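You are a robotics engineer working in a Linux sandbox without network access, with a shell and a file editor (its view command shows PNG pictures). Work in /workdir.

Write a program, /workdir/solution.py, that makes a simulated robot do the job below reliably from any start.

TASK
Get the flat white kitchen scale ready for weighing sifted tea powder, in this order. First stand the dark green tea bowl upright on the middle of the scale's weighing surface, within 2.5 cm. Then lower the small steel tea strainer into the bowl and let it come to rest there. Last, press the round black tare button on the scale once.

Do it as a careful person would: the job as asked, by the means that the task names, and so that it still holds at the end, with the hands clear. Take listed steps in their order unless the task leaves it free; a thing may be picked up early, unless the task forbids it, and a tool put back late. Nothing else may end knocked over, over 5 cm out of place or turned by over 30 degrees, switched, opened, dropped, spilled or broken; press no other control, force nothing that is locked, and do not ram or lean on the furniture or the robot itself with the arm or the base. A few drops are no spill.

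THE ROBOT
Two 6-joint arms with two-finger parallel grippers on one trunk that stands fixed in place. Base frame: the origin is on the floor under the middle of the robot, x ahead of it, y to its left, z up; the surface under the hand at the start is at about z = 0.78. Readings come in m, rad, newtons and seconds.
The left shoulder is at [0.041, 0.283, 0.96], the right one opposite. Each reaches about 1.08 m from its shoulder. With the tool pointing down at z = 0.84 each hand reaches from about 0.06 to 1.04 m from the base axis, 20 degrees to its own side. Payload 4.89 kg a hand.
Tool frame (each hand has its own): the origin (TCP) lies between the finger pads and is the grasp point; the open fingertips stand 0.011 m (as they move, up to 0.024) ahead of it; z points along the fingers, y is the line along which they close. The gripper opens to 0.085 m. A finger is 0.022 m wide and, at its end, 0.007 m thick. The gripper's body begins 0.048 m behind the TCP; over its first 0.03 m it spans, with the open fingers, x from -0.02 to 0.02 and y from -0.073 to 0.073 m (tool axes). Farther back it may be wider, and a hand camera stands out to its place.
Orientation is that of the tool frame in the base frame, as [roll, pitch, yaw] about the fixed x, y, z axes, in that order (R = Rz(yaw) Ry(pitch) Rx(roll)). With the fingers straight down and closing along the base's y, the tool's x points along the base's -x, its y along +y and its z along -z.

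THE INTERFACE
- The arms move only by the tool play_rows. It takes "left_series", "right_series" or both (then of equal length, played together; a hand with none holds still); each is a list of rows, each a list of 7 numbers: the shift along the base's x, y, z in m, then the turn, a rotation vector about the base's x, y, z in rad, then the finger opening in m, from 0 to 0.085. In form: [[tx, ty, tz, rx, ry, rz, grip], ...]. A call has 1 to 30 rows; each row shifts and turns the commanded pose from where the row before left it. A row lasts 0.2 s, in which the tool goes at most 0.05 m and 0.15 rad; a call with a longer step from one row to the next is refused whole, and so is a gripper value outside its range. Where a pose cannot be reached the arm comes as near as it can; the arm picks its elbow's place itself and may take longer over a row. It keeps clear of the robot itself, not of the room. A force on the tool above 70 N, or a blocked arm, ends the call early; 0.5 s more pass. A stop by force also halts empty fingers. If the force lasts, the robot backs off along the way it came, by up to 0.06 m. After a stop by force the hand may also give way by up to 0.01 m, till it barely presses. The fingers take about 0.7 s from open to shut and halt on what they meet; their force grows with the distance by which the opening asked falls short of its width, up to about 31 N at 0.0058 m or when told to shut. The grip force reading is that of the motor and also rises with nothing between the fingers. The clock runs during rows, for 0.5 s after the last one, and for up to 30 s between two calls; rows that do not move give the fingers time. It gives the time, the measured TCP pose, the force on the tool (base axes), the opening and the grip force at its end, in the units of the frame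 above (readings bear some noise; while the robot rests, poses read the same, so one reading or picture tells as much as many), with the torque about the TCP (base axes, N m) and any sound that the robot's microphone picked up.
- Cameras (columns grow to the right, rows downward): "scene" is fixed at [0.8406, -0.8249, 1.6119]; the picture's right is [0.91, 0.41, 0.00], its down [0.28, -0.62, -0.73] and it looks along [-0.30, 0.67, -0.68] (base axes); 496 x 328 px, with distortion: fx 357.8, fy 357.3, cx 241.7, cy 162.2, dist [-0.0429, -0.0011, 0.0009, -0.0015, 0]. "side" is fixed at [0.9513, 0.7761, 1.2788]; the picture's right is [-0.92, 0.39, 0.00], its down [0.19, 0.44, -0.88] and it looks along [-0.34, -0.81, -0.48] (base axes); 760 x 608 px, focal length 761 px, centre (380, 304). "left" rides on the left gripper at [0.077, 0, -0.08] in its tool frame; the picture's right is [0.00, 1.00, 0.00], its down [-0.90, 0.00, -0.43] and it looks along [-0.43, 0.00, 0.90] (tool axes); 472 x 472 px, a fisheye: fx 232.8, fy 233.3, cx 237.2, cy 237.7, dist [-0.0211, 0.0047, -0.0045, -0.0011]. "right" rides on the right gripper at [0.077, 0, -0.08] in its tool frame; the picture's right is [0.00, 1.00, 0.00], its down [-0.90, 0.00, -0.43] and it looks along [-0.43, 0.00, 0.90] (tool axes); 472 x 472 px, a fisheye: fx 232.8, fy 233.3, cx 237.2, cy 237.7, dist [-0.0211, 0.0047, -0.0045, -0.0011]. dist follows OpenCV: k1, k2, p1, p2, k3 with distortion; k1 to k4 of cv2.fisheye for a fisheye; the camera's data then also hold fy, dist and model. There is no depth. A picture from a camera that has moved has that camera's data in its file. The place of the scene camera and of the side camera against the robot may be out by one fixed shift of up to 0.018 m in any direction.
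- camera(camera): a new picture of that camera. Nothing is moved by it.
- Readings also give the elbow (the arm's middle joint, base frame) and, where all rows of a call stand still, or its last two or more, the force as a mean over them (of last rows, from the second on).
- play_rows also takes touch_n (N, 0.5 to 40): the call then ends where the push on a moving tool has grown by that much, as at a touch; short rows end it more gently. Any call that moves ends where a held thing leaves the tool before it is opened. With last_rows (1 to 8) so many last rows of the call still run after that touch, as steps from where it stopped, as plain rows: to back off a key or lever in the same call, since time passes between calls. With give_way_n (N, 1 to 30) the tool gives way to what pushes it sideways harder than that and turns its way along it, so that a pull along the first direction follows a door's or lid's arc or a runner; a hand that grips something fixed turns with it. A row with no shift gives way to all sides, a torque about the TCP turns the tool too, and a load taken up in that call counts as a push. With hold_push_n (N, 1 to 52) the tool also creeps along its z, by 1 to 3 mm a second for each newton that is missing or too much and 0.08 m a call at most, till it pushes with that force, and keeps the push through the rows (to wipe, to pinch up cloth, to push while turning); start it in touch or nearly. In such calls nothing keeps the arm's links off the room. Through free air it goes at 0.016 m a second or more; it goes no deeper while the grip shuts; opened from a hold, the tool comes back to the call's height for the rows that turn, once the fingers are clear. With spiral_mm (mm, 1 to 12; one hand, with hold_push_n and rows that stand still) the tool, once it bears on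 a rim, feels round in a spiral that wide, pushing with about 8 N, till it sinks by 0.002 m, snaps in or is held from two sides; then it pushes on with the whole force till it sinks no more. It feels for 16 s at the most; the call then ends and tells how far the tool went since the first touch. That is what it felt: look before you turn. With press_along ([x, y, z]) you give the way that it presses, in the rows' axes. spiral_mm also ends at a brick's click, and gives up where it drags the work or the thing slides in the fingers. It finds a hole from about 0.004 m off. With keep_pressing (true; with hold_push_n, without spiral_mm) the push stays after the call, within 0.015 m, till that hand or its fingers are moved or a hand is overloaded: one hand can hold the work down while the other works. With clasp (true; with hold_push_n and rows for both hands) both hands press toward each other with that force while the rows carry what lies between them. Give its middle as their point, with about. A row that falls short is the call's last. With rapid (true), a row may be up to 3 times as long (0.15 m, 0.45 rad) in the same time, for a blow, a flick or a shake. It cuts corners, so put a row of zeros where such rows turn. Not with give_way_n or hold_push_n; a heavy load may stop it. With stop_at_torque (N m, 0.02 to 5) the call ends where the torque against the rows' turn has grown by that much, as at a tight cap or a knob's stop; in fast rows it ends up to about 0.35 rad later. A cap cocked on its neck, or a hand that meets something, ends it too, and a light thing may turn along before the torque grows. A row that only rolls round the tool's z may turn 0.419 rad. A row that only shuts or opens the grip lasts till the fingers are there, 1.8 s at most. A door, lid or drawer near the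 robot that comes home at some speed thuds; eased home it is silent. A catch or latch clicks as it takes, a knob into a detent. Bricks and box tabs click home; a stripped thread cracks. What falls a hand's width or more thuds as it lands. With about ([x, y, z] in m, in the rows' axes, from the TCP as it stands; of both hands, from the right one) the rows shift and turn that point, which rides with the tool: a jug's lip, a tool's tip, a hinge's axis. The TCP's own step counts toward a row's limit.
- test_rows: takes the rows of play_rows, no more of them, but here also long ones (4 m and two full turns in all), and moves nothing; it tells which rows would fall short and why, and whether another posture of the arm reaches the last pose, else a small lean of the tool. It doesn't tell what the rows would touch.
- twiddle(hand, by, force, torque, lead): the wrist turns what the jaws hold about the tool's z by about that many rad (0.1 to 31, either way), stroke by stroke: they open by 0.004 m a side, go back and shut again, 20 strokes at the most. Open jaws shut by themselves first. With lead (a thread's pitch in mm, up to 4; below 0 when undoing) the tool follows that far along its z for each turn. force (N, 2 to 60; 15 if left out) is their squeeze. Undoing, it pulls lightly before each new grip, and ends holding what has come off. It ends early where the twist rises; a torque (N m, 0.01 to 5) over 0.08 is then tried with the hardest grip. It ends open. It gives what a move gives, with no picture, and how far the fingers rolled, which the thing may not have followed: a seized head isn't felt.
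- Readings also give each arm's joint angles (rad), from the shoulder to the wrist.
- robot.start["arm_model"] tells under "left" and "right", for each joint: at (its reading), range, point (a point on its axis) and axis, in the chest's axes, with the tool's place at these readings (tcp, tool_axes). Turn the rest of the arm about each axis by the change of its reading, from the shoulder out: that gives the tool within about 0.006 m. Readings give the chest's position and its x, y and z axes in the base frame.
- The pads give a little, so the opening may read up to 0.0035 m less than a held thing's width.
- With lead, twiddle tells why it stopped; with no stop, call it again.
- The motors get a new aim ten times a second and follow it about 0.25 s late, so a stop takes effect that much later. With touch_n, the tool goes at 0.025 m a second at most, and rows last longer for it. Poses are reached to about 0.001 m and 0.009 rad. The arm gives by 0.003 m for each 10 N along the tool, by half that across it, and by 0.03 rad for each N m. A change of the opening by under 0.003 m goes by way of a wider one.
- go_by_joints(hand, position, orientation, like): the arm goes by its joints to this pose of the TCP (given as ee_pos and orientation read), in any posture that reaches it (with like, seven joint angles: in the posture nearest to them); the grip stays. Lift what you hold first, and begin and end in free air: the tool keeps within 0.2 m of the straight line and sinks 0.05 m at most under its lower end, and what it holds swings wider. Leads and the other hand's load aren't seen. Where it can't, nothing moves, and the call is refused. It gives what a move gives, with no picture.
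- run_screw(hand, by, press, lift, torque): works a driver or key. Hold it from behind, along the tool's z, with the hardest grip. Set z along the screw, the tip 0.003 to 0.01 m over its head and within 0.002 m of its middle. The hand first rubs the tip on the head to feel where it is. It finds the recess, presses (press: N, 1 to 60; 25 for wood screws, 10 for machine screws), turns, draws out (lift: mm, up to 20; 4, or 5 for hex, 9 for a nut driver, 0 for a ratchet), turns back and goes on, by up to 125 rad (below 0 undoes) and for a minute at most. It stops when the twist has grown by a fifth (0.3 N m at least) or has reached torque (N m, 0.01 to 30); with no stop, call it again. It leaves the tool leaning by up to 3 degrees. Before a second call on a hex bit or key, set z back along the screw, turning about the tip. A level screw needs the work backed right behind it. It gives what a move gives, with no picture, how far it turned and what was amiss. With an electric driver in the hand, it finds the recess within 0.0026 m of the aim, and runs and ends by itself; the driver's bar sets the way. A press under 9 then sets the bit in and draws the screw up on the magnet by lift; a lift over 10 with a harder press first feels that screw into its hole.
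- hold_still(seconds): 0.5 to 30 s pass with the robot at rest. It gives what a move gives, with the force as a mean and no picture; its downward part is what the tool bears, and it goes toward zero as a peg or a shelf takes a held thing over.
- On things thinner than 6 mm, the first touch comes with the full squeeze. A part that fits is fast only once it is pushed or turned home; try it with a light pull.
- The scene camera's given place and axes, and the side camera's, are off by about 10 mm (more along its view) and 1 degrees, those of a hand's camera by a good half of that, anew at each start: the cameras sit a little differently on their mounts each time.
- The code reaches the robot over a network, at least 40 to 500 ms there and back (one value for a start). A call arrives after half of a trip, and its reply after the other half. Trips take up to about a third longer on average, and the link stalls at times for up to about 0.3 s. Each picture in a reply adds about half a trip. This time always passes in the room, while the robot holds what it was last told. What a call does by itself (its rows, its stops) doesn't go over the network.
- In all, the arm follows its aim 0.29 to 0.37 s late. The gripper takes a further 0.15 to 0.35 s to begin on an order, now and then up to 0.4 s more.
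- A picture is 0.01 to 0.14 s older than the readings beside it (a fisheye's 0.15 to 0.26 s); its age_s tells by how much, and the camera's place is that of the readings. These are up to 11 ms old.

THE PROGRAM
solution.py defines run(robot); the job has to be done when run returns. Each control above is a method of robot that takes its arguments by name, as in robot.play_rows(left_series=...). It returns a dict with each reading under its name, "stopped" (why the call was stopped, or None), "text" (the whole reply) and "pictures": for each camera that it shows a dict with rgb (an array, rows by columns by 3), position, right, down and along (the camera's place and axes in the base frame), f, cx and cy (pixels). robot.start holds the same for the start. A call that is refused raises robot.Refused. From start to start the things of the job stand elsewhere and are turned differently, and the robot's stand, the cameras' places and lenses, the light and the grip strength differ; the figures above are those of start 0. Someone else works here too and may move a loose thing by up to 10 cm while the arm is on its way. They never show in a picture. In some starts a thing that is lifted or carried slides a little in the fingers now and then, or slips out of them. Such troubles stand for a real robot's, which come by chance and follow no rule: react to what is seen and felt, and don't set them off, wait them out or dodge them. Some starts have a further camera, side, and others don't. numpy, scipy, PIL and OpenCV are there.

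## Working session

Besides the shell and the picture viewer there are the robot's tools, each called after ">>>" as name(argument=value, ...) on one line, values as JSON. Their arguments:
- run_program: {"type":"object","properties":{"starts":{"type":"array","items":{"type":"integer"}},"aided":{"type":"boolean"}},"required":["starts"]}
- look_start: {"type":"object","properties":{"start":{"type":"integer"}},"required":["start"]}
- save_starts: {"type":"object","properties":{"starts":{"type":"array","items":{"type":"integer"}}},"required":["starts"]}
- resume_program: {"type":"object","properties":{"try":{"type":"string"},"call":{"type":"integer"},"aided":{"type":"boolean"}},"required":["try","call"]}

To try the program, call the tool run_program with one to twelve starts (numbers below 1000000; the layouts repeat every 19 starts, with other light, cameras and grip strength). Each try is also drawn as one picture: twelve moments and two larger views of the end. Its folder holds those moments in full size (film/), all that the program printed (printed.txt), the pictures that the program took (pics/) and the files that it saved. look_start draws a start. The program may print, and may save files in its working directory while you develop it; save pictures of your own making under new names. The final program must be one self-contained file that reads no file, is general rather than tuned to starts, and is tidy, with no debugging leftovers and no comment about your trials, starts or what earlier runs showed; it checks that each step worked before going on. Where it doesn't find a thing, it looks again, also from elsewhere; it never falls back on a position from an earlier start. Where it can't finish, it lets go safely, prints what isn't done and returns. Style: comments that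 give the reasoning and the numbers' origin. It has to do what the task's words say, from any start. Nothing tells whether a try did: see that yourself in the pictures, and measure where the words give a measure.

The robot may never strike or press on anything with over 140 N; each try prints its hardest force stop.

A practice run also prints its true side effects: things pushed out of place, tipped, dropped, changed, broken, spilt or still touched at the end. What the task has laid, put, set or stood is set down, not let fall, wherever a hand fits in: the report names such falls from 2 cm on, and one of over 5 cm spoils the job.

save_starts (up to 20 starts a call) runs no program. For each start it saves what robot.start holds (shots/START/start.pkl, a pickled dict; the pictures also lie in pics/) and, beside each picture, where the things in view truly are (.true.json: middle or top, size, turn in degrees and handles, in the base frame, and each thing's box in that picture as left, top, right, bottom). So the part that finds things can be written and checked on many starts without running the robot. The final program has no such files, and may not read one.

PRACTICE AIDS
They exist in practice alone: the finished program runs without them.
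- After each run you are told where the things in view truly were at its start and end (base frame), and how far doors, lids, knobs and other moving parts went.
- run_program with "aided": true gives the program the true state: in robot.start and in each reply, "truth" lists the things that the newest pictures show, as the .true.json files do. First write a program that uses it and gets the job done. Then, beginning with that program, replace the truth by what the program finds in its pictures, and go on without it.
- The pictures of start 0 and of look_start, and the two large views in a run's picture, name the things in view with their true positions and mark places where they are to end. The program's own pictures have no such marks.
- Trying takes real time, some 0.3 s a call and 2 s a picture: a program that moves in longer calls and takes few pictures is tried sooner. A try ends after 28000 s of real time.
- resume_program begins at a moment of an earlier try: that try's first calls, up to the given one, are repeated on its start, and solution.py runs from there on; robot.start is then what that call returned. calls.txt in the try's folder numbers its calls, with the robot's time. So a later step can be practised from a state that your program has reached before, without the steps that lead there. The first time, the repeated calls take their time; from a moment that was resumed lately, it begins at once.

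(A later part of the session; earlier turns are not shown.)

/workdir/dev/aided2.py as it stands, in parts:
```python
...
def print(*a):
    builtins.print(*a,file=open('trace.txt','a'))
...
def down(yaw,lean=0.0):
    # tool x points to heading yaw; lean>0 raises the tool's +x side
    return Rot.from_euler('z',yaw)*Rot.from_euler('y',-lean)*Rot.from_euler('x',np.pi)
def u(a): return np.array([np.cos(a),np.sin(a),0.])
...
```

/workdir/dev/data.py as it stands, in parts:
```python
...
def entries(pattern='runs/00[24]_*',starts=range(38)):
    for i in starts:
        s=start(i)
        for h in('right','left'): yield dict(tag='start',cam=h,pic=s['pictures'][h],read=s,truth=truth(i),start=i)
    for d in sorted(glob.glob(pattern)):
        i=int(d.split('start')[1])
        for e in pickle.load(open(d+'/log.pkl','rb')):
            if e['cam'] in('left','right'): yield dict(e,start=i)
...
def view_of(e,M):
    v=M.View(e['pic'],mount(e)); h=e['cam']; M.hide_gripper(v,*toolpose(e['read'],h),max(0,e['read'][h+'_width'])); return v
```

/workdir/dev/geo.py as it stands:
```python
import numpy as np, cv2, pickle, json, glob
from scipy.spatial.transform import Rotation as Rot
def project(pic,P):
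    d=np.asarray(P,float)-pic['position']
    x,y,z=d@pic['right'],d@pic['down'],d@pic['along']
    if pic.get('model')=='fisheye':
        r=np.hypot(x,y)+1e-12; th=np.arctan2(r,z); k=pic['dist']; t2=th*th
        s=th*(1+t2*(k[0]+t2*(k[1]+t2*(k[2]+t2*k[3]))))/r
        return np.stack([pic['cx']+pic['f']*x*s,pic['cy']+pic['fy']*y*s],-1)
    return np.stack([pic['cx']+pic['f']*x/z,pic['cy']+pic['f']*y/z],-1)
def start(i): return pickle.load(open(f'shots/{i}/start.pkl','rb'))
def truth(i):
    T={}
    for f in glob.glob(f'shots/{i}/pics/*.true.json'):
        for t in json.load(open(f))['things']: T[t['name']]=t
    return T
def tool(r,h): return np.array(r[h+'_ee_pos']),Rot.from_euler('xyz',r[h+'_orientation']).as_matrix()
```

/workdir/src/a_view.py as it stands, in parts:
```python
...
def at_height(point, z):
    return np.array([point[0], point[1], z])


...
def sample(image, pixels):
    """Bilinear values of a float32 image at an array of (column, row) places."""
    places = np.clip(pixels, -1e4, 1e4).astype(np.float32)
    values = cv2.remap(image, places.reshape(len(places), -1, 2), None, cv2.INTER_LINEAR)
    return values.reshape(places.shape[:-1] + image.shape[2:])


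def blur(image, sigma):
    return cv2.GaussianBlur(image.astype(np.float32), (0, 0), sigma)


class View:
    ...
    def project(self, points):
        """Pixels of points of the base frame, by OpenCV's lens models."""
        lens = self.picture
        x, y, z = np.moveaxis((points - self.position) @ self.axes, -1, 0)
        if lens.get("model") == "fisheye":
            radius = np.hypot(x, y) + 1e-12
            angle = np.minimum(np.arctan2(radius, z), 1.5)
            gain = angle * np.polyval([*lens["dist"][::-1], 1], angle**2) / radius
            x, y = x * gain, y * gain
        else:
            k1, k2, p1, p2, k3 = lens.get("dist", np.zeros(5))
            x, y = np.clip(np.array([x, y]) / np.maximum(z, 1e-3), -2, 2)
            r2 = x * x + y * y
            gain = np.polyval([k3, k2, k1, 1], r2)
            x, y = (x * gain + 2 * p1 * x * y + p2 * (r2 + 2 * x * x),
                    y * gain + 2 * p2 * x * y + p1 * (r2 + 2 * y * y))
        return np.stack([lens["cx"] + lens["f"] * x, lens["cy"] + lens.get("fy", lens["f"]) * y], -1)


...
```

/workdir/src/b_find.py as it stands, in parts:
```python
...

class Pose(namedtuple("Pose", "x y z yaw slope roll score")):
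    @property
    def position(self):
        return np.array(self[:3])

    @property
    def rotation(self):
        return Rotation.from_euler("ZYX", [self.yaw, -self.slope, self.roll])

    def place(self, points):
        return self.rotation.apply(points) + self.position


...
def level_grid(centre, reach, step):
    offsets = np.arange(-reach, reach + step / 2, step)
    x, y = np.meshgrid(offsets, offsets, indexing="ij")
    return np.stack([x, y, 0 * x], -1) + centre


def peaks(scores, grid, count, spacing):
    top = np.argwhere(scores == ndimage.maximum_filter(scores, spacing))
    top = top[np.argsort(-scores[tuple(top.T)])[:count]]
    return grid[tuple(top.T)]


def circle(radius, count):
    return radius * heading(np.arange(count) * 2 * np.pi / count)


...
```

View /workdir/dev/v.png

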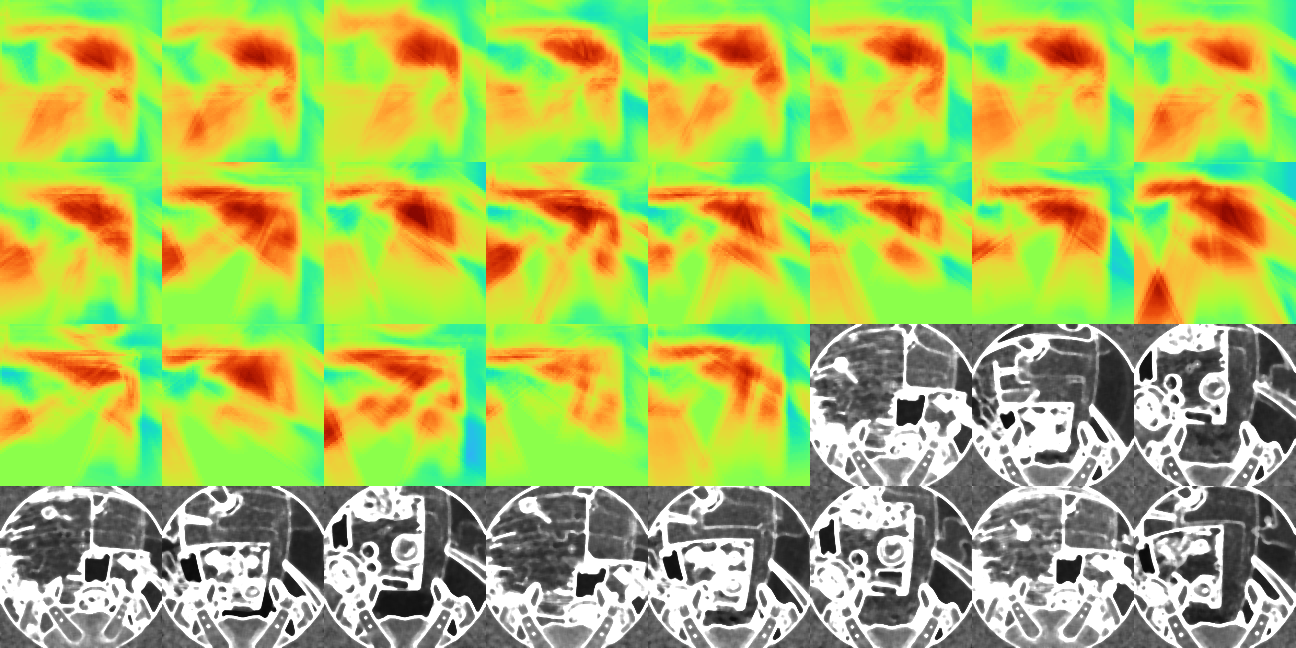

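```bash
cd /workdir; cat > dev/t_stack.py <<'E'
from data import *; import b_find as M; from b_find import *
import collections
V=collections.defaultdict(list); TT={}
for e in entries():
    if e['tag'] in('start','over_bowl'): V[e['start']].append(view_of(e,M)); TT[e['start']]=e['truth']
K=lambda n:cv2.getStructuringElement(cv2.MORPH_ELLIPSE,(n,n))
def feats(v):
    grey=blur(np.log(v.rgb[...,1:].mean(-1)+40),.5)
    op=lambda a,n:cv2.morphologyEx(a,cv2.MORPH_OPEN,K(n)); cl=lambda a,n:cv2.morphologyEx(a,cv2.MORPH_CLOSE,K(n))
    tex=np.maximum(op(cl(grey,7),7)-cl(op(grey,7),7),0)
    wood=(v.redness>.2)&(v.light>4)&(v.usable>0)
    ref=blur(v.warmth*wood,40)/(blur(wood,40)+1e-6)
    milky=np.clip((1-v.warmth/ref)/.35,0,1)*np.clip((v.light-4.2)/.4,0,1)
    return np.tanh(tex/.06),np.nan_to_num(milky).astype(np.float32)
D={}
for i,vs in V.items():
    c=np.array(TT[i]['plastic cup']['centre']); g=level_grid(at_height(c+[.12,-.048,0],.78),.32,.008)
    col=np.array([z*UP+o for z in np.linspace(.02,.19,9) for o in circle(min(.02+.2*z,.044),8)])
    foot=np.array([z*UP+o for z in np.linspace(.0,.08,4) for o in circle(.022+.1*z,8)])
    S=[];F=[];U=[]
    for v in vs:
        r,m=feats(v)
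        P=v.project(g[:,:,None]+col); u=sample(v.usable,P); S.append(((sample(r,P)*u).sum(-1)+.25*8)/(u.sum(-1)+8))
        P=v.project(g[:,:,None]+foot); u=sample(v.usable,P); F.append(((sample(m,P)*u).sum(-1)+.4*4)/(u.sum(-1)+4))
    D[i]=(np.array(S),np.array(F),g,c)
for name,f in dict(tex=lambda S,F:S.prod(0)**(1/len(S)),both=lambda S,F:(S*F).prod(0)**(1/len(S)),both2=lambda S,F:(S*S*F).prod(0)**(1/len(S))).items():
    out=[]
    for i,(S,F,g,c) in D.items():
        Q=f(S,F); pk=peaks(Q,g,2,15); sc=np.sort(Q[Q==ndimage.maximum_filter(Q,15)])[::-1][:2]
        out.append([*((pk[0]-c)[:2]*1000).round(),sc[0],sc[1]/sc[0]])
    out=np.array(out); print(name,'err',np.hypot(out[:,0],out[:,1]).astype(int).tolist(),'\n  mean',np.median(out[:,:2],0),'score',out[:9,2].min().round(2),out[9:,2].min().round(2),'ratio',out[:9,3].max().round(2),out[9:,3].max().round(2))
E
python3 dev/t_stack.py 2>/dev/null
```

```text
tex err [0, 11, 0, 370, 8, 8, 0, 11, 0, 0, 11, 431, 8, 0, 8, 28, 11, 11, 413, 8, 367, 8, 424, 8, 0, 0, 0, 0, 357, 8, 0, 0, 385, 0, 8, 0, 8, 499] 
  mean [0. 0.] score 0.39 0.35 ratio 0.97 1.0
both err [0, 0, 0, 8, 8, 0, 0, 0, 0, 8, 11, 17, 8, 0, 8, 0, 8, 11, 0, 8, 0, 8, 0, 8, 8, 0, 0, 8, 8, 8, 0, 0, 0, 0, 8, 0, 8, 0] 
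  mean [0. 0.] score 0.31 0.27 ratio 0.73 0.96
both2 err [0, 11, 0, 8, 8, 8, 0, 8, 0, 8, 11, 17, 8, 0, 8, 0, 8, 11, 0, 8, 0, 8, 11, 8, 8, 0, 0, 0, 8, 8, 0, 0, 354, 0, 8, 0, 8, 424] 
  mean [0. 0.] score 0.1 0.09 ratio 0.77 0.99
```

```bash
cd /workdir; cat > solution.py <<'E'
import numpy as np
from scipy.spatial.transform import Rotation as Rot
def rot(p): return Rot.from_euler('ZYX',[p[3],-p[4],p[5]+np.pi])
def rows(P): return [[*map(float,b[:3]-a[:3]),*map(float,(rot(b)*rot(a).inv()).as_rotvec()),.05] for a,b in zip(P,P[1:])]
def run(robot):
    s=np.r_[robot.start['right_ee_pos'],np.pi,0,0]; shown=set()
    for (x,y,yaw) in[(.253,-.328,299),(.251,-.354,-2),(.275,-.332,29)]:
      print(x,y,yaw)
      for lean in(-15,0,15,30):
        out=[]
        for roll in(-14,-7,0,7,14):
            g=np.r_[x,y,.807,np.radians([yaw,lean,roll])]; h=g+[0,0,.08,0,0,0]
            r=robot.test_rows(right_series=rows(np.r_[np.linspace(s,h,20),np.linspace(h,g,5)[1:]]))
            k=tuple(sorted(r))
            if len(shown)<3 and len(r['text'])//60 not in shown: shown.add(len(r['text'])//60); print(r)
            out.append(r['text'][:26].replace('\n','|'))
        print(lean,out)
E
```

```text
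(no output)
```

>>> run_program(starts=[4], aided=true)

```text
start 4: the program ran to its end; ended at 11 s after 60 calls; force stops 0; side effects: none; picture: runs/005_start4/film.png
truly, at the start (base frame, m): tea bowl middle [0.769, 0.346, 0.81], turned -166.0 degrees; kitchen scale pan top [0.698, -0.08, 0.798], turned -90.0 degrees; tea strainer middle [0.276, -0.368, 0.804], turned -61.0 degrees; kitchen scale tare button middle [0.594, -0.135, 0.799], slid to -0.0 (shut 0.0, open 0.002); plastic cup middle [0.632, 0.229, 0.926], turned -90.0 degrees; plastic cup middle [0.632, 0.229, 0.921], turned -90.0 degrees; plastic cup middle [0.632, 0.229, 0.916], turned -90.0 degrees; plastic cup middle [0.632, 0.229, 0.911], turned -90.0 degrees; plastic cup middle [0.632, 0.229, 0.906], turned -90.0 degrees; plastic cup middle [0.632, 0.229, 0.901], turned -90.0 degrees; plastic cup middle [0.632, 0.229, 0.896], turned -90.0 degrees; plastic cup middle [0.632, 0.229, 0.891], turned -90.0 degrees; plastic cup middle [0.632, 0.229, 0.886], turned -90.0 degrees; plastic cup middle [0.632, 0.229, 0.881], turned -90.0 degrees; plastic cup middle [0.632, 0.229, 0.876], turned -90.0 degrees; plastic cup middle [0.632, 0.229, 0.872], turned -90.0 degrees
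truly, at the end (base frame, m): tea bowl middle [0.769, 0.346, 0.81], turned -166.0 degrees; kitchen scale pan top [0.698, -0.08, 0.798], turned -90.0 degrees; tea strainer middle [0.276, -0.368, 0.804], turned -61.0 degrees; kitchen scale tare button middle [0.594, -0.135, 0.799], slid to -0.0 (shut 0.0, open 0.002); plastic cup middle [0.632, 0.229, 0.926], turned -90.0 degrees; plastic cup middle [0.632, 0.229, 0.921], turned -90.0 degrees; plastic cup middle [0.632, 0.229, 0.916], turned -90.0 degrees; plastic cup middle [0.632, 0.229, 0.911], turned -90.0 degrees; plastic cup middle [0.632, 0.229, 0.906], turned -90.0 degrees; plastic cup middle [0.632, 0.229, 0.901], turned -90.0 degrees; plastic cup middle [0.632, 0.229, 0.896], turned -90.0 degrees; plastic cup middle [0.632, 0.229, 0.891], turned -90.0 degrees; plastic cup middle [0.632, 0.229, 0.886], turned -90.0 degrees; plastic cup middle [0.632, 0.229, 0.881], turned -90.0 degrees; plastic cup middle [0.632, 0.229, 0.876], turned -90.0 degrees; plastic cup middle [0.632, 0.229, 0.872], turned -90.0 degrees
truly, parts that move: kitchen scale tare button slides from 0 (shut) to 2 (open) mm: -0 at the start, -0 to -0 on the way, -0 at the end
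9, 0.896], 'size': [0.098, 0.098, 0.105], 'yaw': -90.0, 'tilt': 0, 'foot_top_z': [0.844, 0.949]}, {'name': 'plastic cup', 'centre': [0.632, 0.229, 0.891], 'size': [0.098, 0.098, 0.105], 'yaw': -90.0, 'tilt': 0, 'foot_top_z': [0.839, 0.944]}, {'name': 'plastic cup', 'centre': [0.632, 0.229, 0.886], 'size': [0.098, 0.098, 0.105], 'yaw': -90.0, 'tilt': 0, 'foot_top_z': [0.834, 0.939]}, {'name': 'plastic cup', 'centre': [0.632, 0.229, 0.881], 'size': [0.098, 0.098, 0.105], 'yaw': -90.0, 'tilt': 0, 'foot_top_z': [0.829, 0.934]}, {'name': 'plastic cup', 'centre': [0.632, 0.229, 0.876], 'size': [0.098, 0.098, 0.105], 'yaw': -90.0, 'tilt': 0, 'foot_top_z': [0.824, 0.929]}, {'name': 'plastic cup', 'centre': [0.632, 0.229, 0.872], 'size': [0.098, 0.098, 0.105], 'yaw': -90.0, 'tilt': 0, 'foot_top_z': [0.819, 0.924]}], 'pictures': {}}
0 ['every row is in reach', 'right hand would fall shor', 'right hand would fall shor', 'right hand would fall shor', 'right hand would fall shor']
15 ['every row is in reach', 'right hand would fall shor', 'right hand would fall shor', 'right hand would fall shor', 'right hand would fall shor']
30 ['every row is in reach', 'right hand would fall shor', 'right hand would fall shor', 'right hand would fall shor', 'right hand would fall shor']
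0.251 -0.354 -2
-15 ['right hand would fall shor', 'every row is in reach', 'every row is in reach', 'every row is in reach', 'every row is in reach']
0 ['right hand would fall shor', 'right hand would fall shor', 'right hand would fall shor', 'right hand would fall shor', 'right hand would fall shor']
15 ['right hand would fall shor', 'right hand would fall shor', 'right hand would fall shor', 'right hand would fall shor', 'right hand would fall shor']
30 ['right hand would fall shor', 'right hand would fall shor', 'right hand would fall shor', 'right hand would fall shor', 'right hand would fall shor']
0.275 -0.332 29
-15 ['every row is in reach', 'every row is in reach', 'every row is in reach', 'every row is in reach', 'every row is in reach']
0 ['right hand would fall shor', 'right hand would fall shor', 'right hand would fall shor', 'right hand would fall shor', 'right hand would fall shor']
15 ['right hand would fall shor', 'right hand would fall shor', 'right hand would fall shor', 'right hand would fall shor', 'right hand would fall shor']
30 ['right hand would fall shor', 'right hand would fall shor', 'right hand would fall shor', 'right hand would fall shor', 'right hand would fall shor']
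```

```bash
cd /workdir; cat > src/main.py <<'E'
"""Stand the tea bowl on the kitchen scale, rest the tea strainer in it, and press tare.

The left hand pinches the bowl's rim (the bowl is wider than the gripper opens). The right hand
takes the strainer by its handle and presses the button. Everything is found with the two hand
cameras, by fitting a small model of each thing to their pictures. Each step ends with a look at
its result and is done again if a thing was moved, missed or lost on the way.

Lengths are in m, angles in rad. A pose is (x, y, z, yaw, slope, roll) in the base frame: the
thing's own x axis heads along yaw and rises by slope, and roll turns it about that axis. The tool
points straight down at zero slope and roll, and its camera stands out toward yaw.
"""
from collections import namedtuple
from itertools import product

import cv2
import numpy as np
from scipy import ndimage, optimize
from scipy.spatial.transform import Rotation

# ---------------------------------------------------------------------------------------------
# Dimensions
# ---------------------------------------------------------------------------------------------

# From the robot's description.
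TABLE_Z = 0.78
OPEN, SHUT = 0.085, 0.0
TIPS_OPEN, TIPS_SHUT = 0.011, 0.024  # how far the fingertips stand ahead of the TCP
CAMERA_OUT = 0.077  # how far the hand camera stands out from the tool's axis

# The things' own shapes, measured in calibrated pictures of them.
# An open finger pad's outline as its camera sees it (tool frame): 22 by 7 mm, with eased corners.
PAD_CORNERS = np.array([[0.0111, 0.0483, 0.0020], [0.0101, 0.0490, 0.0094], [0.0085, 0.0419, 0.0114],
                        [-0.0110, 0.0423, 0.0111], [-0.0106, 0.0421, -0.0227]])
# The bowl's origin is the middle of its rim.
BOWL_RADIUS = 0.0605
BOWL_HEIGHT = 0.057
WALL_RADIUS = 0.057  # to the middle of the wall, where the pads meet it
WALL_FLARE = np.radians(4)
# The scale's origin is the middle of its top, and its x axis points away from the display.
SCALE_HALF = np.array([0.11, 0.085])
SCALE_Z = TABLE_Z + 0.018
PAN = np.array([0.018, 0.0, 0.0])  # middle of the weighing surface: the top less the display's strip
BUTTON = np.array([-0.086, -0.055, 0.003])  # 21 mm across, with 2 mm of travel
DISPLAY, DISPLAY_HALF = np.array([-0.086, 0.002, 0.0]), np.array([0.009, 0.029])
# The strainer's origin is the middle of its basket's ring, and its handle runs along -x.
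RING_RADIUS = 0.0335
BASKET_DEPTH = 0.033
HANDLE_HALF, HANDLE_NECK, HANDLE_END = 0.0063, 0.054, 0.139  # two wires, straight from the neck on
LYING_HEIGHT, LYING_SLOPE = 0.035, np.radians(14)  # on the table, with the handle's end down
SEATED_HEIGHT, SEATED_SLOPE = 0.045, np.radians(-15)  # in the bowl, with the handle on the rim
# The stack of clear cups is the one thing on the bowl's way too tall to carry it over.
STACK_RADIUS, STACK_HEIGHT = 0.049, 0.2

# ---------------------------------------------------------------------------------------------
# Choices
# ---------------------------------------------------------------------------------------------

TRAVEL_Z = TABLE_Z + STACK_HEIGHT + 0.09  # an empty hand passes well over the stack
EASY_REACH = 0.78  # from the arm's first axis; at TRAVEL_Z the arm is stretched out at 0.85
PAN_LIMIT = 0.025  # the task's tolerance for the bowl
PAN_AIM = 0.015  # what is accepted at first: leaves 10 mm for the cameras' error and for nudges
RIM_BITE = 0.024  # the wall is straight for this far below the rim, then it curves in
BOWL_LIFT = 0.05  # clears the small dishes (0.03) and the scale, and keeps a fall short
HANDLE_GRIP = 0.093  # from the ring's middle: the fingers stay outside the bowl when it is seated
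MOVED = 0.02  # a thing seen this far from its place was moved; the cameras' error is smaller
ATTEMPTS = 6  # for each step

# A fit's score runs from 0 (nothing there) to 1 (the whole outline shows). Look-alikes share a
# part of an outline at most, so half of it is proof, and a little less is worth a closer look.
SURE, LIKELY = 0.5, 0.3

UP = np.array([0.0, 0.0, 1.0])


class Setback(Exception):
    """A step went wrong in a way that a new look and another try can mend."""


class Unfinished(Exception):
    """The job cannot be completed."""


# ---------------------------------------------------------------------------------------------
# Geometry
# ---------------------------------------------------------------------------------------------

class Pose(namedtuple("Pose", "x y z yaw slope roll", defaults=(0.0, 0.0, 0.0))):
    @property
    def position(self):
        return np.array(self[:3])

    @property
    def rotation(self):
        return Rotation.from_euler("ZYX", [self.yaw, -self.slope, self.roll])

    @property
    def tool_rotation(self):
        """The tool frame of a hand at this pose, which has its z downward."""
        return self.rotation * Rotation.from_euler("x", np.pi)

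    def place(self, points):
        """Points of the thing's own frame in the base frame."""
        return self.rotation.apply(points) + self.position

    def shifted(self, shift):
        return Pose(*(self.position + shift), *self[3:])

    def carried(self, before, after):
        """Where this pose ends up when it rides along with another from before to after."""
        turn = after.rotation * before.rotation.inv()
        yaw, pitch, roll = (turn * self.rotation).as_euler("ZYX")
        return Pose(*(after.position + turn.apply(self.position - before.position)),
                    nearest_turn(yaw, self.yaw + after.yaw - before.yaw), -pitch, roll)


Fit = namedtuple("Fit", "score pose")


def nearest_turn(angle, near):
    """The same direction as angle, counted within half a turn of near."""
    return (angle - near + np.pi) % (2 * np.pi) - np.pi + near


def heading(angle):
    return np.stack([np.cos(angle), np.sin(angle), np.zeros_like(angle, float)], -1)


def unit(vectors):
    return vectors / (np.linalg.norm(vectors, axis=-1, keepdims=True) + 1e-12)


def at_height(point, z):
    return np.array([point[0], point[1], z])


def apart(one, other):
    """Level distance between two points or poses."""
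    return float(np.hypot(one[0] - other[0], one[1] - other[1]))


def circle(radius, count):
    return radius * heading(np.arange(count) * 2 * np.pi / count)


def level_grid(centre, reach, step):
    offsets = np.arange(-reach, reach + step / 2, step)
    x, y = np.meshgrid(offsets, offsets, indexing="ij")
    return np.stack([x, y, np.zeros_like(x)], -1) + centre


def place_all(poses, points):
    """A model's points under each row of an array of poses."""
    matrices = Rotation.from_euler("ZYX", poses[:, 3:] * [1, -1, 1]).as_matrix()
    return points @ matrices.transpose(0, 2, 1) + poses[:, None, :3]


# ---------------------------------------------------------------------------------------------
# Pictures
# ---------------------------------------------------------------------------------------------

def sample(image, pixels):
    """Bilinear values of an image at an array of (column, row) places; 0 outside it."""
    places = pixels.astype(np.float32).reshape(len(pixels), -1, 2)
    return cv2.remap(image, places, None, cv2.INTER_LINEAR).reshape(pixels.shape[:-1])


def blur(image, sigma):
    return cv2.GaussianBlur(image.astype(np.float32), (0, 0), sigma)


def seen_mean(evidence, seen, axis=-1):
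    """Mean evidence along an outline. Up to 40 % of it may be hidden at no cost."""
    return (evidence * seen).sum(axis) / np.maximum(seen.sum(axis), 0.6 * seen.shape[axis])


class View:
    """One picture of a hand camera, in which points of the room can be looked up.

    Colours are kept as logarithms, so that their differences hardly depend on exposure or shade.
    The orange wood has a warmth near 1 and a redness over 0.2; steel, glass and white have less.
    """

    DARK, BRIGHT = 4.2, 4.7  # light at about a fifth and at two fifths of the full range
    WOOD_REDNESS = 0.2

    def __init__(self, picture, mount_error):
        self.picture = picture
        self.rgb = picture["rgb"].astype(np.float32)
        self.correct(mount_error)
        # The added 12 grey levels keep the grain in black parts from blowing up.
        red, green, blue = np.moveaxis(np.log(blur(self.rgb, 0.6) + 12), -1, 0)
        self.light = (red + green + blue) / 3
        self.warmth = red - blue
        self.redness = red - green
        self.usable = np.ones_like(self.light)
        if picture.get("model") == "fisheye":  # its round image touches the frame's sides
            rows, columns = np.indices(self.light.shape)
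            radius = np.hypot(columns - picture["cx"], rows - picture["cy"])
            self.usable[radius > max(self.light.shape) / 2] = 0

    def correct(self, mount_error):
        """Shift and turn the camera from its stated place, in its own axes."""
        axes = np.column_stack([self.picture[name] for name in ("right", "down", "along")])
        self.position = self.picture["position"] + axes @ mount_error[:3]
        self.axes = axes @ Rotation.from_rotvec(mount_error[3:]).as_matrix()

    def project(self, points):
        """Pixels of points of the base frame, by OpenCV's lens models."""
        lens = self.picture
        x, y, z = np.moveaxis((points - self.position) @ self.axes, -1, 0)
        # Both models are cut off well outside the picture, before their polynomials fold back.
        if lens.get("model") == "fisheye":
            radius = np.hypot(x, y) + 1e-12
            angle = np.minimum(np.arctan2(radius, z), 1.5)
            gain = angle * np.polyval([*lens["dist"][::-1], 1], angle**2) / radius
            x, y = x * gain, y * gain
        else:
            k1, k2, p1, p2, k3 = lens.get("dist", np.zeros(5))
            x, y = np.clip(np.array([x, y]) / np.maximum(z, 1e-3), -2, 2)
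            r2 = x * x + y * y
            gain = np.polyval([k3, k2, k1, 1], r2)
            x, y = (x * gain + 2 * p1 * x * y + p2 * (r2 + 2 * x * x),
                    y * gain + 2 * p2 * x * y + p1 * (r2 + 2 * y * y))
        return np.stack([lens["cx"] + lens["f"] * x, lens["cy"] + lens.get("fy", lens["f"]) * y], -1)

    def read(self, points, *images):
        """Values of each of these images where the points appear."""
        pixels = self.project(points)
        return [sample(image, pixels) for image in images]

    def hide_gripper(self, tool, opening):
        """Mark what the hand's own pads, links and palm cover, each with 2 mm to spare."""
        inner = opening / 2 - 0.002
        # The fingers swing on an arc, so their tips draw back mostly when they are nearly open.
        tip = np.interp(opening, [SHUT, OPEN / 2, OPEN], [TIPS_SHUT, TIPS_SHUT - 0.002, TIPS_OPEN]) + 0.002
        pad = [(inner, tip), (inner + 0.012, tip), (inner + 0.018, tip - 0.04), (inner, tip - 0.046)]
        links = [(inner, tip - 0.04), (inner + 0.034, tip - 0.036), (0.078, -0.06), (0.01, -0.07)]
        palm = [(0, -0.056), (0.04, -0.056), (0.078, -0.06), (0.06, -0.11), (0, -0.11)]
        for side, (profile, half) in product((1, -1), ((pad, 0.013), (links, 0.02), (palm, 0.035))):
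            corners = [(x, side * y, z) for y, z in profile for x in (-half, 0, half)]
            pixels = self.project(tool.tool_rotation.apply(corners) + tool.position)
            cv2.fillConvexPoly(self.usable, cv2.convexHull(pixels.round().astype(np.int32)), 0)


def find_mount_error(picture, tool):
    """How a hand camera sits off its stated place, from where the open pads appear.

    Returns the fit's score and the correction for View.
    """
    view = View(picture, np.zeros(6))
    ways_out = np.array([[0, 1, 0], [0, 0, 1], [0, -1, 0], [0, -1, 0]])
    outline = np.array([np.array([point, unit(end - start), way_out]) * mirror
                        for mirror in ([1, 1, 1], [1, -1, 1])
                        for start, end, way_out, count in zip(PAD_CORNERS, PAD_CORNERS[1:], ways_out, (4, 6, 8, 12))
                        for point in np.linspace(start, end, count + 2)[1:-1]])
    points, along, outward = (tool.tool_rotation.apply(outline[:, part]) for part in range(3))
    points += tool.position
    pixels = view.project(points)
    normals = unit(view.project(points + 1e-3 * along) - pixels)[:, ::-1] * [1, -1]
    normals *= np.sign(np.sum(normals * (view.project(points + 1e-3 * outward) - pixels), -1, keepdims=True))

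    def contrast(places):  # the pads are darker than anything behind them
        step = sample(view.light, places + 1.5 * normals) - sample(view.light, places - 1.5 * normals)
        return np.clip(step / 0.5, -1, 1).mean(-1)

    # The stated errors: about 5 mm, more along the view, and half a degree. First try all shifts
    # up to three times that, then snap to the nearest edges and solve for shift and turn together.
    spread = np.array([0.005, 0.005, 0.008, 0.005, 0.005, 0.005])
    shifts = np.array(list(product(np.linspace(-3, 3, 29), repeat=3))) * spread[:3]
    error = np.r_[shifts[contrast(view.project(points - (shifts @ view.axes.T)[:, None])).argmax()], 0, 0, 0]
    grey = blur(view.rgb.mean(-1), 0.6)

    def misfit(trial, edges):
        view.correct(trial)
        return np.r_[np.sum((view.project(points) - edges) * normals, -1), trial / spread]

    for _ in range(2):
        view.correct(error)
        across = view.project(points)[:, None] + np.linspace(-3, 3, 25)[:, None] * normals[:, None]
        rise = sample(grey, across + normals[:, None]) - sample(grey, across - normals[:, None])
        edges = across[np.arange(len(across)), rise.argmax(1)]
        error = optimize.least_squares(misfit, error, args=(edges,), loss="soft_l1", x_scale=spread).x
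    view.correct(error)
    return float(contrast(view.project(points))), error


# ---------------------------------------------------------------------------------------------
# Finding things
# ---------------------------------------------------------------------------------------------

def climb(score, guesses, steps, rounds=8):
    """The best pose near the best guess, by trying ever smaller changes of about these steps."""
    guesses = np.array(guesses, float)
    values = score(guesses)
    best, value = guesses[values.argmax()], values.max()
    random = np.random.default_rng(0)
    for size in np.geomspace(1, 0.08, rounds):
        trials = best + size * np.array(steps) * random.standard_normal((120, 6))
        values = score(trials)
        if values.max() > value:
            best, value = trials[values.argmax()], values.max()
    return Fit(float(value), Pose(*best))


def peaks(scores, grid, count, spacing):
    """The grid's points at the highest local maxima of a map."""
    top = np.argwhere(scores == ndimage.maximum_filter(scores, spacing))
    top = top[np.argsort(-scores[tuple(top.T)])[:count]]
    return grid[tuple(top.T)]


def round_spots(view, image, z, inner, outer, contrast):
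    """Middles of the likeliest level discs at height z that are lower in image than around them."""
    step = 0.002
    grid = level_grid(at_height(view.position, z), min(0.46, 1.5 * (view.position[2] - z)), step)
    plan, usable = view.read(grid, image, view.usable)

    def around(values, radius):
        return np.array([cv2.warpAffine(values, np.array([[1, 0, -y], [0, 1, -x]]), values.shape[::-1])
                         for x, y, _ in circle(radius / step, 24)])

    evidence = np.tanh((around(plan, outer) - around(plan, inner)) / contrast)
    return peaks(seen_mean(evidence, around(usable, outer) * around(usable, inner), 0), grid, 4, 15)


def bowl_score(view, poses):
    """How well the rim shows as the edge of a dark, green-glazed hollow."""
    outside, inside, hollow = (place_all(poses, circle(BOWL_RADIUS + extra, 48)) for extra in (0.003, -0.005, -0.022))
    light_out, redness_out, seen_out = view.read(outside, view.light, view.redness, view.usable)
    light_in, redness_in, seen_in = view.read(inside, view.light, view.redness, view.usable)
    # In shade the wood is nearly as dark as the glaze, but it stays redder.
    edge = np.tanh((light_out - light_in + 1.5 * np.maximum(redness_out - redness_in, 0)) / 0.8)
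    warmth, redness, seen = view.read(hollow, view.warmth, view.redness, view.usable)
    # In the olive glaze green is nearer to red than to blue; in wood, copper and grey it is not.
    green = np.clip(seen_mean(warmth - 2 * redness, seen) / 0.06, 0, 1)
    return seen_mean(edge, seen_out * seen_in) * (0.4 + 0.6 * green)


def fit_bowl(view, guess, loose=False):
    """The bowl near a guess. With loose, its height and tilt are open as well."""
    steps = [0.004, 0.004, 0.004, 0, 0.07, 0.07] if loose else [0.004, 0.004, 0, 0, 0, 0]
    return climb(lambda poses: bowl_score(view, poses), [guess], steps, 16 if loose else 8)


def find_bowl(view, scale):
    """The standing bowl, anywhere in the picture."""
    fits = []
    for floor in (TABLE_Z, SCALE_Z):
        for spot in round_spots(view, view.light, floor + BOWL_HEIGHT, BOWL_RADIUS - 0.007, BOWL_RADIUS + 0.005, 0.5):
            if floor_under(spot, scale) == floor:
                fits.append(fit_bowl(view, Pose(*spot)))
    return max(fits, default=Fit(0, Pose(*view.position)))


def floor_under(point, scale):
    """Height of the scale's top or of the table, whichever lies under a point."""
    own = scale.rotation.inv().apply(np.array(point[:3]) - scale.position)
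    return SCALE_Z if np.all(np.abs(own[:2]) < SCALE_HALF) else TABLE_Z


def steel_score(view, poses, line, *flanks):
    """How well a line of steel stands out from its flanks.

    Steel mirrors the room, so over wood it may be lighter or darker, but it is always greyer.
    """
    warmth, redness, light, seen = np.swapaxes(
        [view.read(place_all(poses, points), view.warmth, view.redness, view.light, view.usable)
         for points in (line, *flanks)], 0, 1)
    over_dark = light[1:].max(0) < View.DARK
    over_white = (light[1:].min(0) > View.BRIGHT) & (warmth[1:].max(0) < 0.45)
    lighter, darker = (light[0] - light[1:]).min(0), (light[1:] - light[0]).min(0)
    greyer = (warmth[1:] - warmth[0]).min(0)
    contrast = np.select([over_dark, over_white], [lighter / 0.4, darker / 0.15], greyer / 0.1)
    return seen_mean(np.tanh(contrast), seen.min(0))


def ring_score(view, poses):
    return steel_score(view, poses, circle(RING_RADIUS, 36), circle(RING_RADIUS + 0.0035, 36))


def strainer_score(view, poses):
    """The weakest part counts most: a dish has no handle, and a scratch is only one wire."""
    wire = np.linspace([-HANDLE_NECK, HANDLE_HALF, 0], [HANDLE_HALF - HANDLE_END, HANDLE_HALF, 0], 16)
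    end = np.linspace([-HANDLE_END, -0.002, 0], [-HANDLE_END, 0.002, 0], 3)
    along, across = np.array([0.004, 0, 0]), np.array([0, 0.004, 0])
    parts = [ring_score(view, poses)]
    parts += [steel_score(view, poses, line, line + across, line - across) for line in (wire, wire * [1, -1, 1])]
    return (0.25 * parts[0] + 0.25 * np.mean(parts, 0) + 0.45 * np.min(parts, 0)
            + 0.05 * steel_score(view, poses, end, end + along, end - along))


def fit_strainer(view, guesses):
    """The strainer's whole pose near the best of some guesses, from a close picture.

    One picture tells little of the roll, so a small cost keeps that near the guess.
    """
    roll = guesses[0][5]
    return climb(lambda poses: strainer_score(view, poses) - 0.3 * (poses[:, 5] - roll) ** 2,
                 guesses, [0.002, 0.002, 0.003, 0.02, 0.05, 0.05], 16)


def find_strainer(view):
    """The strainer anywhere in the picture: on the table, on the scale's edge, or in the bowl."""
    best = Fit(0, Pose(*view.position))
    nudges = level_grid(np.zeros(3), 0.002, 0.002).reshape(-1, 3)
    for z, slope in ((TABLE_Z + LYING_HEIGHT, LYING_SLOPE), (SCALE_Z + SEATED_HEIGHT, SEATED_SLOPE),
                     (SCALE_Z + LYING_HEIGHT, LYING_SLOPE + (SCALE_Z - TABLE_Z) / HANDLE_END)):
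        for spot in round_spots(view, view.warmth, z, RING_RADIUS - 0.001, RING_RADIUS + 0.005, 0.12):
            ring = climb(lambda poses: ring_score(view, poses), [Pose(*spot)], [0.002, 0.002, 0, 0, 0.1, 0.1], 4)
            guesses = [(*(ring.pose.position + nudge), yaw, slope, 0)
                       for nudge, yaw in product(nudges, np.radians(np.arange(360)))]
            best = max(best, climb(lambda poses: strainer_score(view, poses), guesses, [0.001, 0.001, 0, 0.015, 0, 0]))
            if best.score > SURE + 0.1:
                return best
    return best


def fit_scale(view, guess):
    """The scale near a guess: a white rectangle with the black button in one corner."""
    white = view.light - 3 * np.abs(view.redness)

    def outline(margin):  # without the rounded corners
        length, width = SCALE_HALF
        return np.array([(side * (length + margin), y * width, 0) for side in (1, -1) for y in np.linspace(-0.8, 0.8, 10)]
                        + [(x * length, side * (width + margin), 0) for side in (1, -1) for x in np.linspace(-0.85, 0.85, 13)])

    def score(poses, margin):
        (inner, seen_in), (outer, seen_out) = (view.read(place_all(poses, outline(m)), white, view.usable)
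                                               for m in (-margin, margin))
        edge = seen_mean(np.tanh((inner - outer) / 0.8), seen_in * seen_out)
        return 0.75 * edge + 0.25 * button_score(view, poses)

    rough = climb(lambda poses: score(poses, 0.006), [guess], [0.006, 0.006, 0, 0.05, 0, 0])
    return climb(lambda poses: score(poses, 0.003), [rough.pose], [0.002, 0.002, 0, 0.02, 0, 0])


def button_score(view, scale_poses):
    (button, seen), (beside, _) = (view.read(place_all(scale_poses, BUTTON + circle(radius, 16)), view.light, view.usable)
                                   for radius in (0.007, 0.014))
    return seen_mean(np.tanh((beside - button) / 0.7), seen)


def find_scale(view):
    """The scale anywhere in the picture, at any turn."""
    step = 0.005
    grid = level_grid(at_height(view.position, SCALE_Z), 0.55, step)
    redness, light, usable = view.read(grid, view.redness, view.light, view.usable)
    pale = np.where((redness < 0.85 * View.WOOD_REDNESS) & (light > View.BRIGHT), usable, -usable)
    cells = level_grid(np.zeros(3), 0.16, step)
    matches = []
    for yaw in np.radians(np.arange(0, 180, 6)):
        beyond = (np.abs(cells @ Rotation.from_euler("z", yaw).as_matrix())[..., :2] - SCALE_HALF).max(-1)
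        inside, border = (beyond < 0) & (beyond > -0.03), (beyond >= 0) & (beyond < 0.02)
        match = cv2.filter2D(pale, -1, inside / inside.sum() - border / border.sum(), borderType=cv2.BORDER_CONSTANT)
        matches.append((match.max(), *peaks(match, grid, 1, 3)[0], yaw))
    _, x, y, z, yaw = max(matches)
    return max(fit_scale(view, Pose(x, y, z, yaw - turn)) for turn in (0, np.pi))


def display_shows_zero(view, scale):
    """A lone zero with its unit fills under half of the display; three digits fill most of it."""
    spots = np.array([[(x, y, 0) for y in np.linspace(-1, 1, 80) * DISPLAY_HALF[1]]
                      for x in np.linspace(-1, 1, 24) * DISPLAY_HALF[0]])
    light, = view.read((spots + DISPLAY) @ scale.rotation.as_matrix().T + scale.position, view.light)
    # Strokes are thin, which tells them from shadows.
    strokes = cv2.morphologyEx(light, cv2.MORPH_BLACKHAT, np.ones((9, 9), np.uint8))
    inked = np.flatnonzero((strokes > max(0.15, 0.5 * strokes.max())).sum(0) >= 2)
    return len(inked) > 0 and inked[-1] - inked[0] < 0.5 * light.shape[1]


def find_stack(views, centre):
    """Foot of the stack of clear cups near centre, or None.

    It is the one upright column that looks finely ribbed, and milky near its foot, from all sides.
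    """
    grid = level_grid(at_height(centre, TABLE_Z), 0.32, 0.008)
    column = np.concatenate([z * UP + circle(min(0.02 + 0.2 * z, 0.044), 8) for z in np.linspace(0.02, 0.19, 9)])
    foot = np.concatenate([z * UP + circle(0.022 + 0.1 * z, 8) for z in np.linspace(0, 0.08, 4)])
    disc = cv2.getStructuringElement(cv2.MORPH_ELLIPSE, (7, 7))
    scores = 1.0
    for view in views:
        # Closing then opening differs from the reverse order on fine patterns, but not on edges.
        grey = blur(np.log(view.rgb[..., 1:].mean(-1) + 40), 0.5)
        upper, lower = (cv2.morphologyEx(cv2.morphologyEx(grey, first, disc), second, disc) for first, second
                        in ((cv2.MORPH_CLOSE, cv2.MORPH_OPEN), (cv2.MORPH_OPEN, cv2.MORPH_CLOSE)))
        ribbed = np.tanh(np.maximum(upper - lower, 0) / 0.06)
        wood = (view.redness > View.WOOD_REDNESS) * (view.light > View.DARK) * view.usable
        wood_warmth = (blur(view.warmth * wood, 40) + 1e-6) / (blur(wood, 40) + 1e-6)
        milky = np.clip((1 - view.warmth / wood_warmth) / 0.35, 0, 1) * np.clip((view.light - View.DARK) / 0.4, 0, 1)
        for points, image, usual in ((column, ribbed, 0.25), (foot, milky, 0.4)):
            # Where a view shows little of the column, it counts as an ordinary part of the room.
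            values, seen = view.read(grid[:, :, None] + points, image, view.usable)
            scores = scores * ((values * seen).mean(-1) + usual / 8) / (seen.mean(-1) + 1 / 8)
    # Twice what an ordinary part of the room scores.
    return peaks(scores, grid, 1, 3)[0] if scores.max() ** (1 / len(views)) > 0.2 else None


# ---------------------------------------------------------------------------------------------
# One arm
# ---------------------------------------------------------------------------------------------

class Arm:
    # Lengths of a row of 0.2 s; the robot allows 0.05 m and 0.15 rad.
    BRISK, CARRYING, FEELING = 0.04, 0.02, 0.003
    TURN = 0.13
    MOST_ROWS = 30

    def __init__(self, robot, side):
        self.robot, self.side = robot, side
        self.axis = np.array(robot.start["arm_model"][side]["point"][0])  # of the first joint
        self.grip = OPEN
        self.mount_score, self.mount_error = SURE, np.zeros(6)
        self.note(robot.start, np.pi)  # the wrist's range is centred on a yaw of about pi
        self.home = self.pose
        self.first_view = self.view_of(robot.start)

    def note(self, reply, yaw_near):
        roll, pitch, yaw = reply[f"{self.side}_orientation"]
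        self.pose = Pose(*reply[f"{self.side}_ee_pos"], nearest_turn(yaw, yaw_near), -pitch, nearest_turn(roll - np.pi, 0))
        self.opening = reply[f"{self.side}_width"]
        return reply

    def view_of(self, reply):
        picture = reply["pictures"][self.side]
        if self.opening > OPEN - 0.001 and self.mount_score < 0.9:  # until the pads have shown clearly
            score, error = find_mount_error(picture, self.pose)
            if score > self.mount_score:
                self.mount_score, self.mount_error = score, error
        view = View(picture, self.mount_error)
        view.hide_gripper(self.pose, self.opening)
        return view

    def look(self):
        return self.view_of(self.robot.camera(camera=self.side))

    @property
    def holding(self):
        """Empty fingers shut to 0; the bowl's wall, the thinnest thing held, is 5 mm thick."""
        return self.grip == SHUT and self.opening > 0.002

    def route(self, waypoints, step):
        """Poses from here through the waypoints, a row apart, with half rows to start and stop."""
        poses = np.array([self.pose, *waypoints])
        legs = np.diff(poses, axis=0)
        rows = np.maximum(np.linalg.norm(legs[:, :3], axis=1) / step, np.abs(legs[:, 3:]).sum(1) / self.TURN)
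        reached = np.r_[0, np.cumsum(rows + 1e-6)]
        pace = np.r_[0, 0.5, np.ones(int(reached[-1])), 0.5]
        wanted = np.cumsum(pace) / pace.sum() * reached[-1]
        return [Pose(*pose) for pose in zip(*(np.interp(wanted, reached, column) for column in poses.T))]

    def series(self, poses):
        rows = [[*(after.position - before.position), *(after.rotation * before.rotation.inv()).as_rotvec(), self.grip]
                for before, after in zip(poses, poses[1:])]
        return {f"{self.side}_series": np.array(rows).tolist()}

    def play(self, poses, **options):
        reply = self.robot.play_rows(**self.series(poses), **options)
        return self.note(reply, (poses[0].yaw + poses[-1].yaw) / 2)

    def can_reach(self, *waypoints):
        poses = self.route(waypoints, self.BRISK)
        picks = np.linspace(0, len(poses) - 1, min(len(poses), self.MOST_ROWS + 1)).round().astype(int)
        return "fall short" not in self.robot.test_rows(**self.series([poses[i] for i in picks]))["text"]

    def move(self, *waypoints, step=BRISK, touch_n=None):
        """Go through the waypoints. Tells whether a touch of touch_n ended the move early."""
        was_holding = self.holding
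        poses = self.route(waypoints, step)
        for first in range(0, len(poses) - 1, self.MOST_ROWS):
            options = {"touch_n": touch_n} if touch_n else {}
            stopped = self.play(poses[first:first + self.MOST_ROWS + 1], **options)["stopped"]
            if was_holding and not self.holding:
                raise Setback("it slipped out of the fingers")
            if stopped and "left the tool" in stopped:
                # This stop can come before the fingers have closed up, or a call after that.
                self.set_grip(self.grip)
                if was_holding and not self.holding:
                    raise Setback("it slipped out of the fingers")
                nearest = np.argmin([np.linalg.norm(np.subtract(pose, self.pose)) for pose in poses])
                return self.move(*poses[nearest:], step=step, touch_n=touch_n)
            if stopped and touch_n:
                return True
            if stopped:
                raise Setback(f"the arm was {stopped}")
        if np.linalg.norm(self.pose.position - waypoints[-1].position) > 0.008:  # it is usually within 0.002
            raise Setback("the arm fell short")
        return False

    def rise_to(self, z):
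        if self.pose.z < z - 0.01:
            self.move(self.pose._replace(z=z))

    def travel(self, goal):
        """Take the empty hand to a pose: up over everything, across, and down."""
        if apart(self.pose, goal) < 2 * MOVED and abs(self.pose.yaw - goal.yaw) < 0.3:
            self.move(goal)
        else:
            self.move(*self.way_up(self.pose), *self.way_up(goal)[::-1], goal)

    def way_up(self, pose):
        """Straight up from a pose; a far hand draws in near the top, where its reach is less."""
        return [pose._replace(z=max(pose.z, TRAVEL_Z - 0.05)), self.within_reach(pose._replace(z=max(pose.z, TRAVEL_Z)))]

    def within_reach(self, pose):
        outward = at_height(pose.position - self.axis, 0)
        return pose.shifted(-unit(outward) * max(0, np.linalg.norm(outward) - EASY_REACH))

    def look_down_on(self, point):
        """A picture from over everything. The camera looks toward the fingers, so it stays a
        little short of the point, which then lies clear of them near the picture's middle."""
        self.grip = OPEN
        self.travel(self.within_reach(Pose(point[0] + CAMERA_OUT / 2, point[1], TRAVEL_Z, np.pi)))
        return self.look()

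    def set_grip(self, opening):
        self.grip = opening
        self.play([self.pose] * 4)

    def upward_force(self):
        return self.note(self.robot.hold_still(seconds=0.5), self.pose.yaw)[f"{self.side}_mean force"][2]

    def lower_until_borne(self, depth):
        """Lower the held thing, by depth at most, until something else bears it."""
        bottom = self.pose.shifted(-depth * UP)
        hanging = self.upward_force()
        # 2.5 N is four times the force reading's noise. The hand gives way after a touch, so it
        # goes on by single millimetres (about 2.5 N each) to prove that the support is there.
        while self.pose.z > bottom.z and self.move(bottom, step=self.FEELING, touch_n=2.5):
            for _ in range(4):
                if self.upward_force() - hanging > 1.0:
                    return
                self.move(self.pose.shifted(-0.001 * UP))
        raise Setback("nothing was felt under it")

    def release(self):
        """Open by 15 mm a side, which fits inside the bowl, and rise clear of the thing."""
        self.set_grip(min(OPEN, self.opening + 0.03))
        self.move(self.pose.shifted(0.06 * UP), step=self.CARRYING)

    def back_off(self):
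        """After a mishap: set down what is still held, and rise clear."""
        if self.holding:
            self.move(self.pose._replace(z=TABLE_Z + TIPS_SHUT), step=self.FEELING, touch_n=2.5)
            self.release()
        self.rise_to(SCALE_Z + BOWL_HEIGHT + 0.08)


# ---------------------------------------------------------------------------------------------
# Plans for the hands
# ---------------------------------------------------------------------------------------------

def rim_grip(rim_middle, yaw, side):
    """The tool's pose that pinches a level bowl's wall, to the left (1) or right (-1) of yaw."""
    position = rim_middle + WALL_RADIUS * heading(yaw + side * np.pi / 2) + (TIPS_SHUT - RIM_BITE) * UP
    return Pose(*position, yaw, 0, -side * WALL_FLARE)


def bowl_way(bowl, scale, yaw, detour):
    """Places and hand yaws that take the bowl over the pan, swinging out sideways by detour.

    It comes in over the scale's flank and keeps within the scale's length, to stay off what stands
    behind it. On that last leg the hand turns until its camera is over the display.
    """
    z = max(bowl.z + BOWL_LIFT - (floor_under(bowl, scale) - TABLE_Z), TABLE_Z + BOWL_HEIGHT + BOWL_LIFT)
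    start, pan = at_height(bowl, z), at_height(scale.place(PAN), z)
    sideways = scale.rotation.inv().apply(start - pan)[1]
    beside = SCALE_HALF[1] + BOWL_RADIUS + 0.02
    places = [start]
    if abs(sideways) > beside:
        gate = at_height(scale.place([SCALE_HALF[0] - BOWL_RADIUS, np.sign(sideways) * beside, 0]), z)
        places += [0.7 * start + 0.3 * gate + detour * np.cross(UP, unit(gate - start)), gate]
    corners = [(*place, yaw) for place in places] + [(*pan, nearest_turn(scale.yaw + np.pi, np.pi))]
    return np.concatenate([np.linspace(one, other, 8) for one, other in zip(corners, corners[1:])])


def stack_clearance(tools, stack):
    """Least gap between the stack and the hand at these poses, seen from above as four discs:
    the wrist, the two knuckles and the camera."""
    discs, radii = np.array([[0, 0, 0], [0, 0.045, 0], [0, -0.045, 0], [CAMERA_OUT, 0, 0]]), [0.05, 0.03, 0.03, 0.04]
    distances = np.linalg.norm((place_all(np.array(tools), discs) - stack)[..., :2], axis=-1)
    return (distances - radii).min() - STACK_RADIUS


def bowl_plans(view, bowl, scale, stack):
    """Ways to take the bowl to the pan, best first: (yaw, side, the tool's poses on the way)."""
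    plans = []
    for yaw, side in product(np.radians(np.arange(60, 301, 15)), (1, -1)):
        # The outer finger needs room, and a bowl that slips swings toward the hand. So there
        # should be bare table on the gripped side, not a dish or the table's edge.
        fan = heading(yaw + side * np.pi / 2 + np.linspace(-0.5, 0.5, 7))
        redness, = view.read(at_height(bowl, TABLE_Z) + np.multiply.outer([0.085, 0.1, 0.115], fan), view.redness)
        grip_cost = 2 * np.mean(redness < View.WOOD_REDNESS) + 0.5 * abs(yaw - np.pi)
        options = []
        for detour in np.linspace(-0.12, 0.12, 13):
            way = bowl_way(bowl, scale, yaw, detour)
            tools = [rim_grip(row[:3], row[3], side) for row in way]
            cost = grip_cost + 4 * abs(detour)
            if stack is not None:  # known to 15 mm; a gap under 40 mm outweighs all other costs
                hand_gap = stack_clearance(tools, stack)
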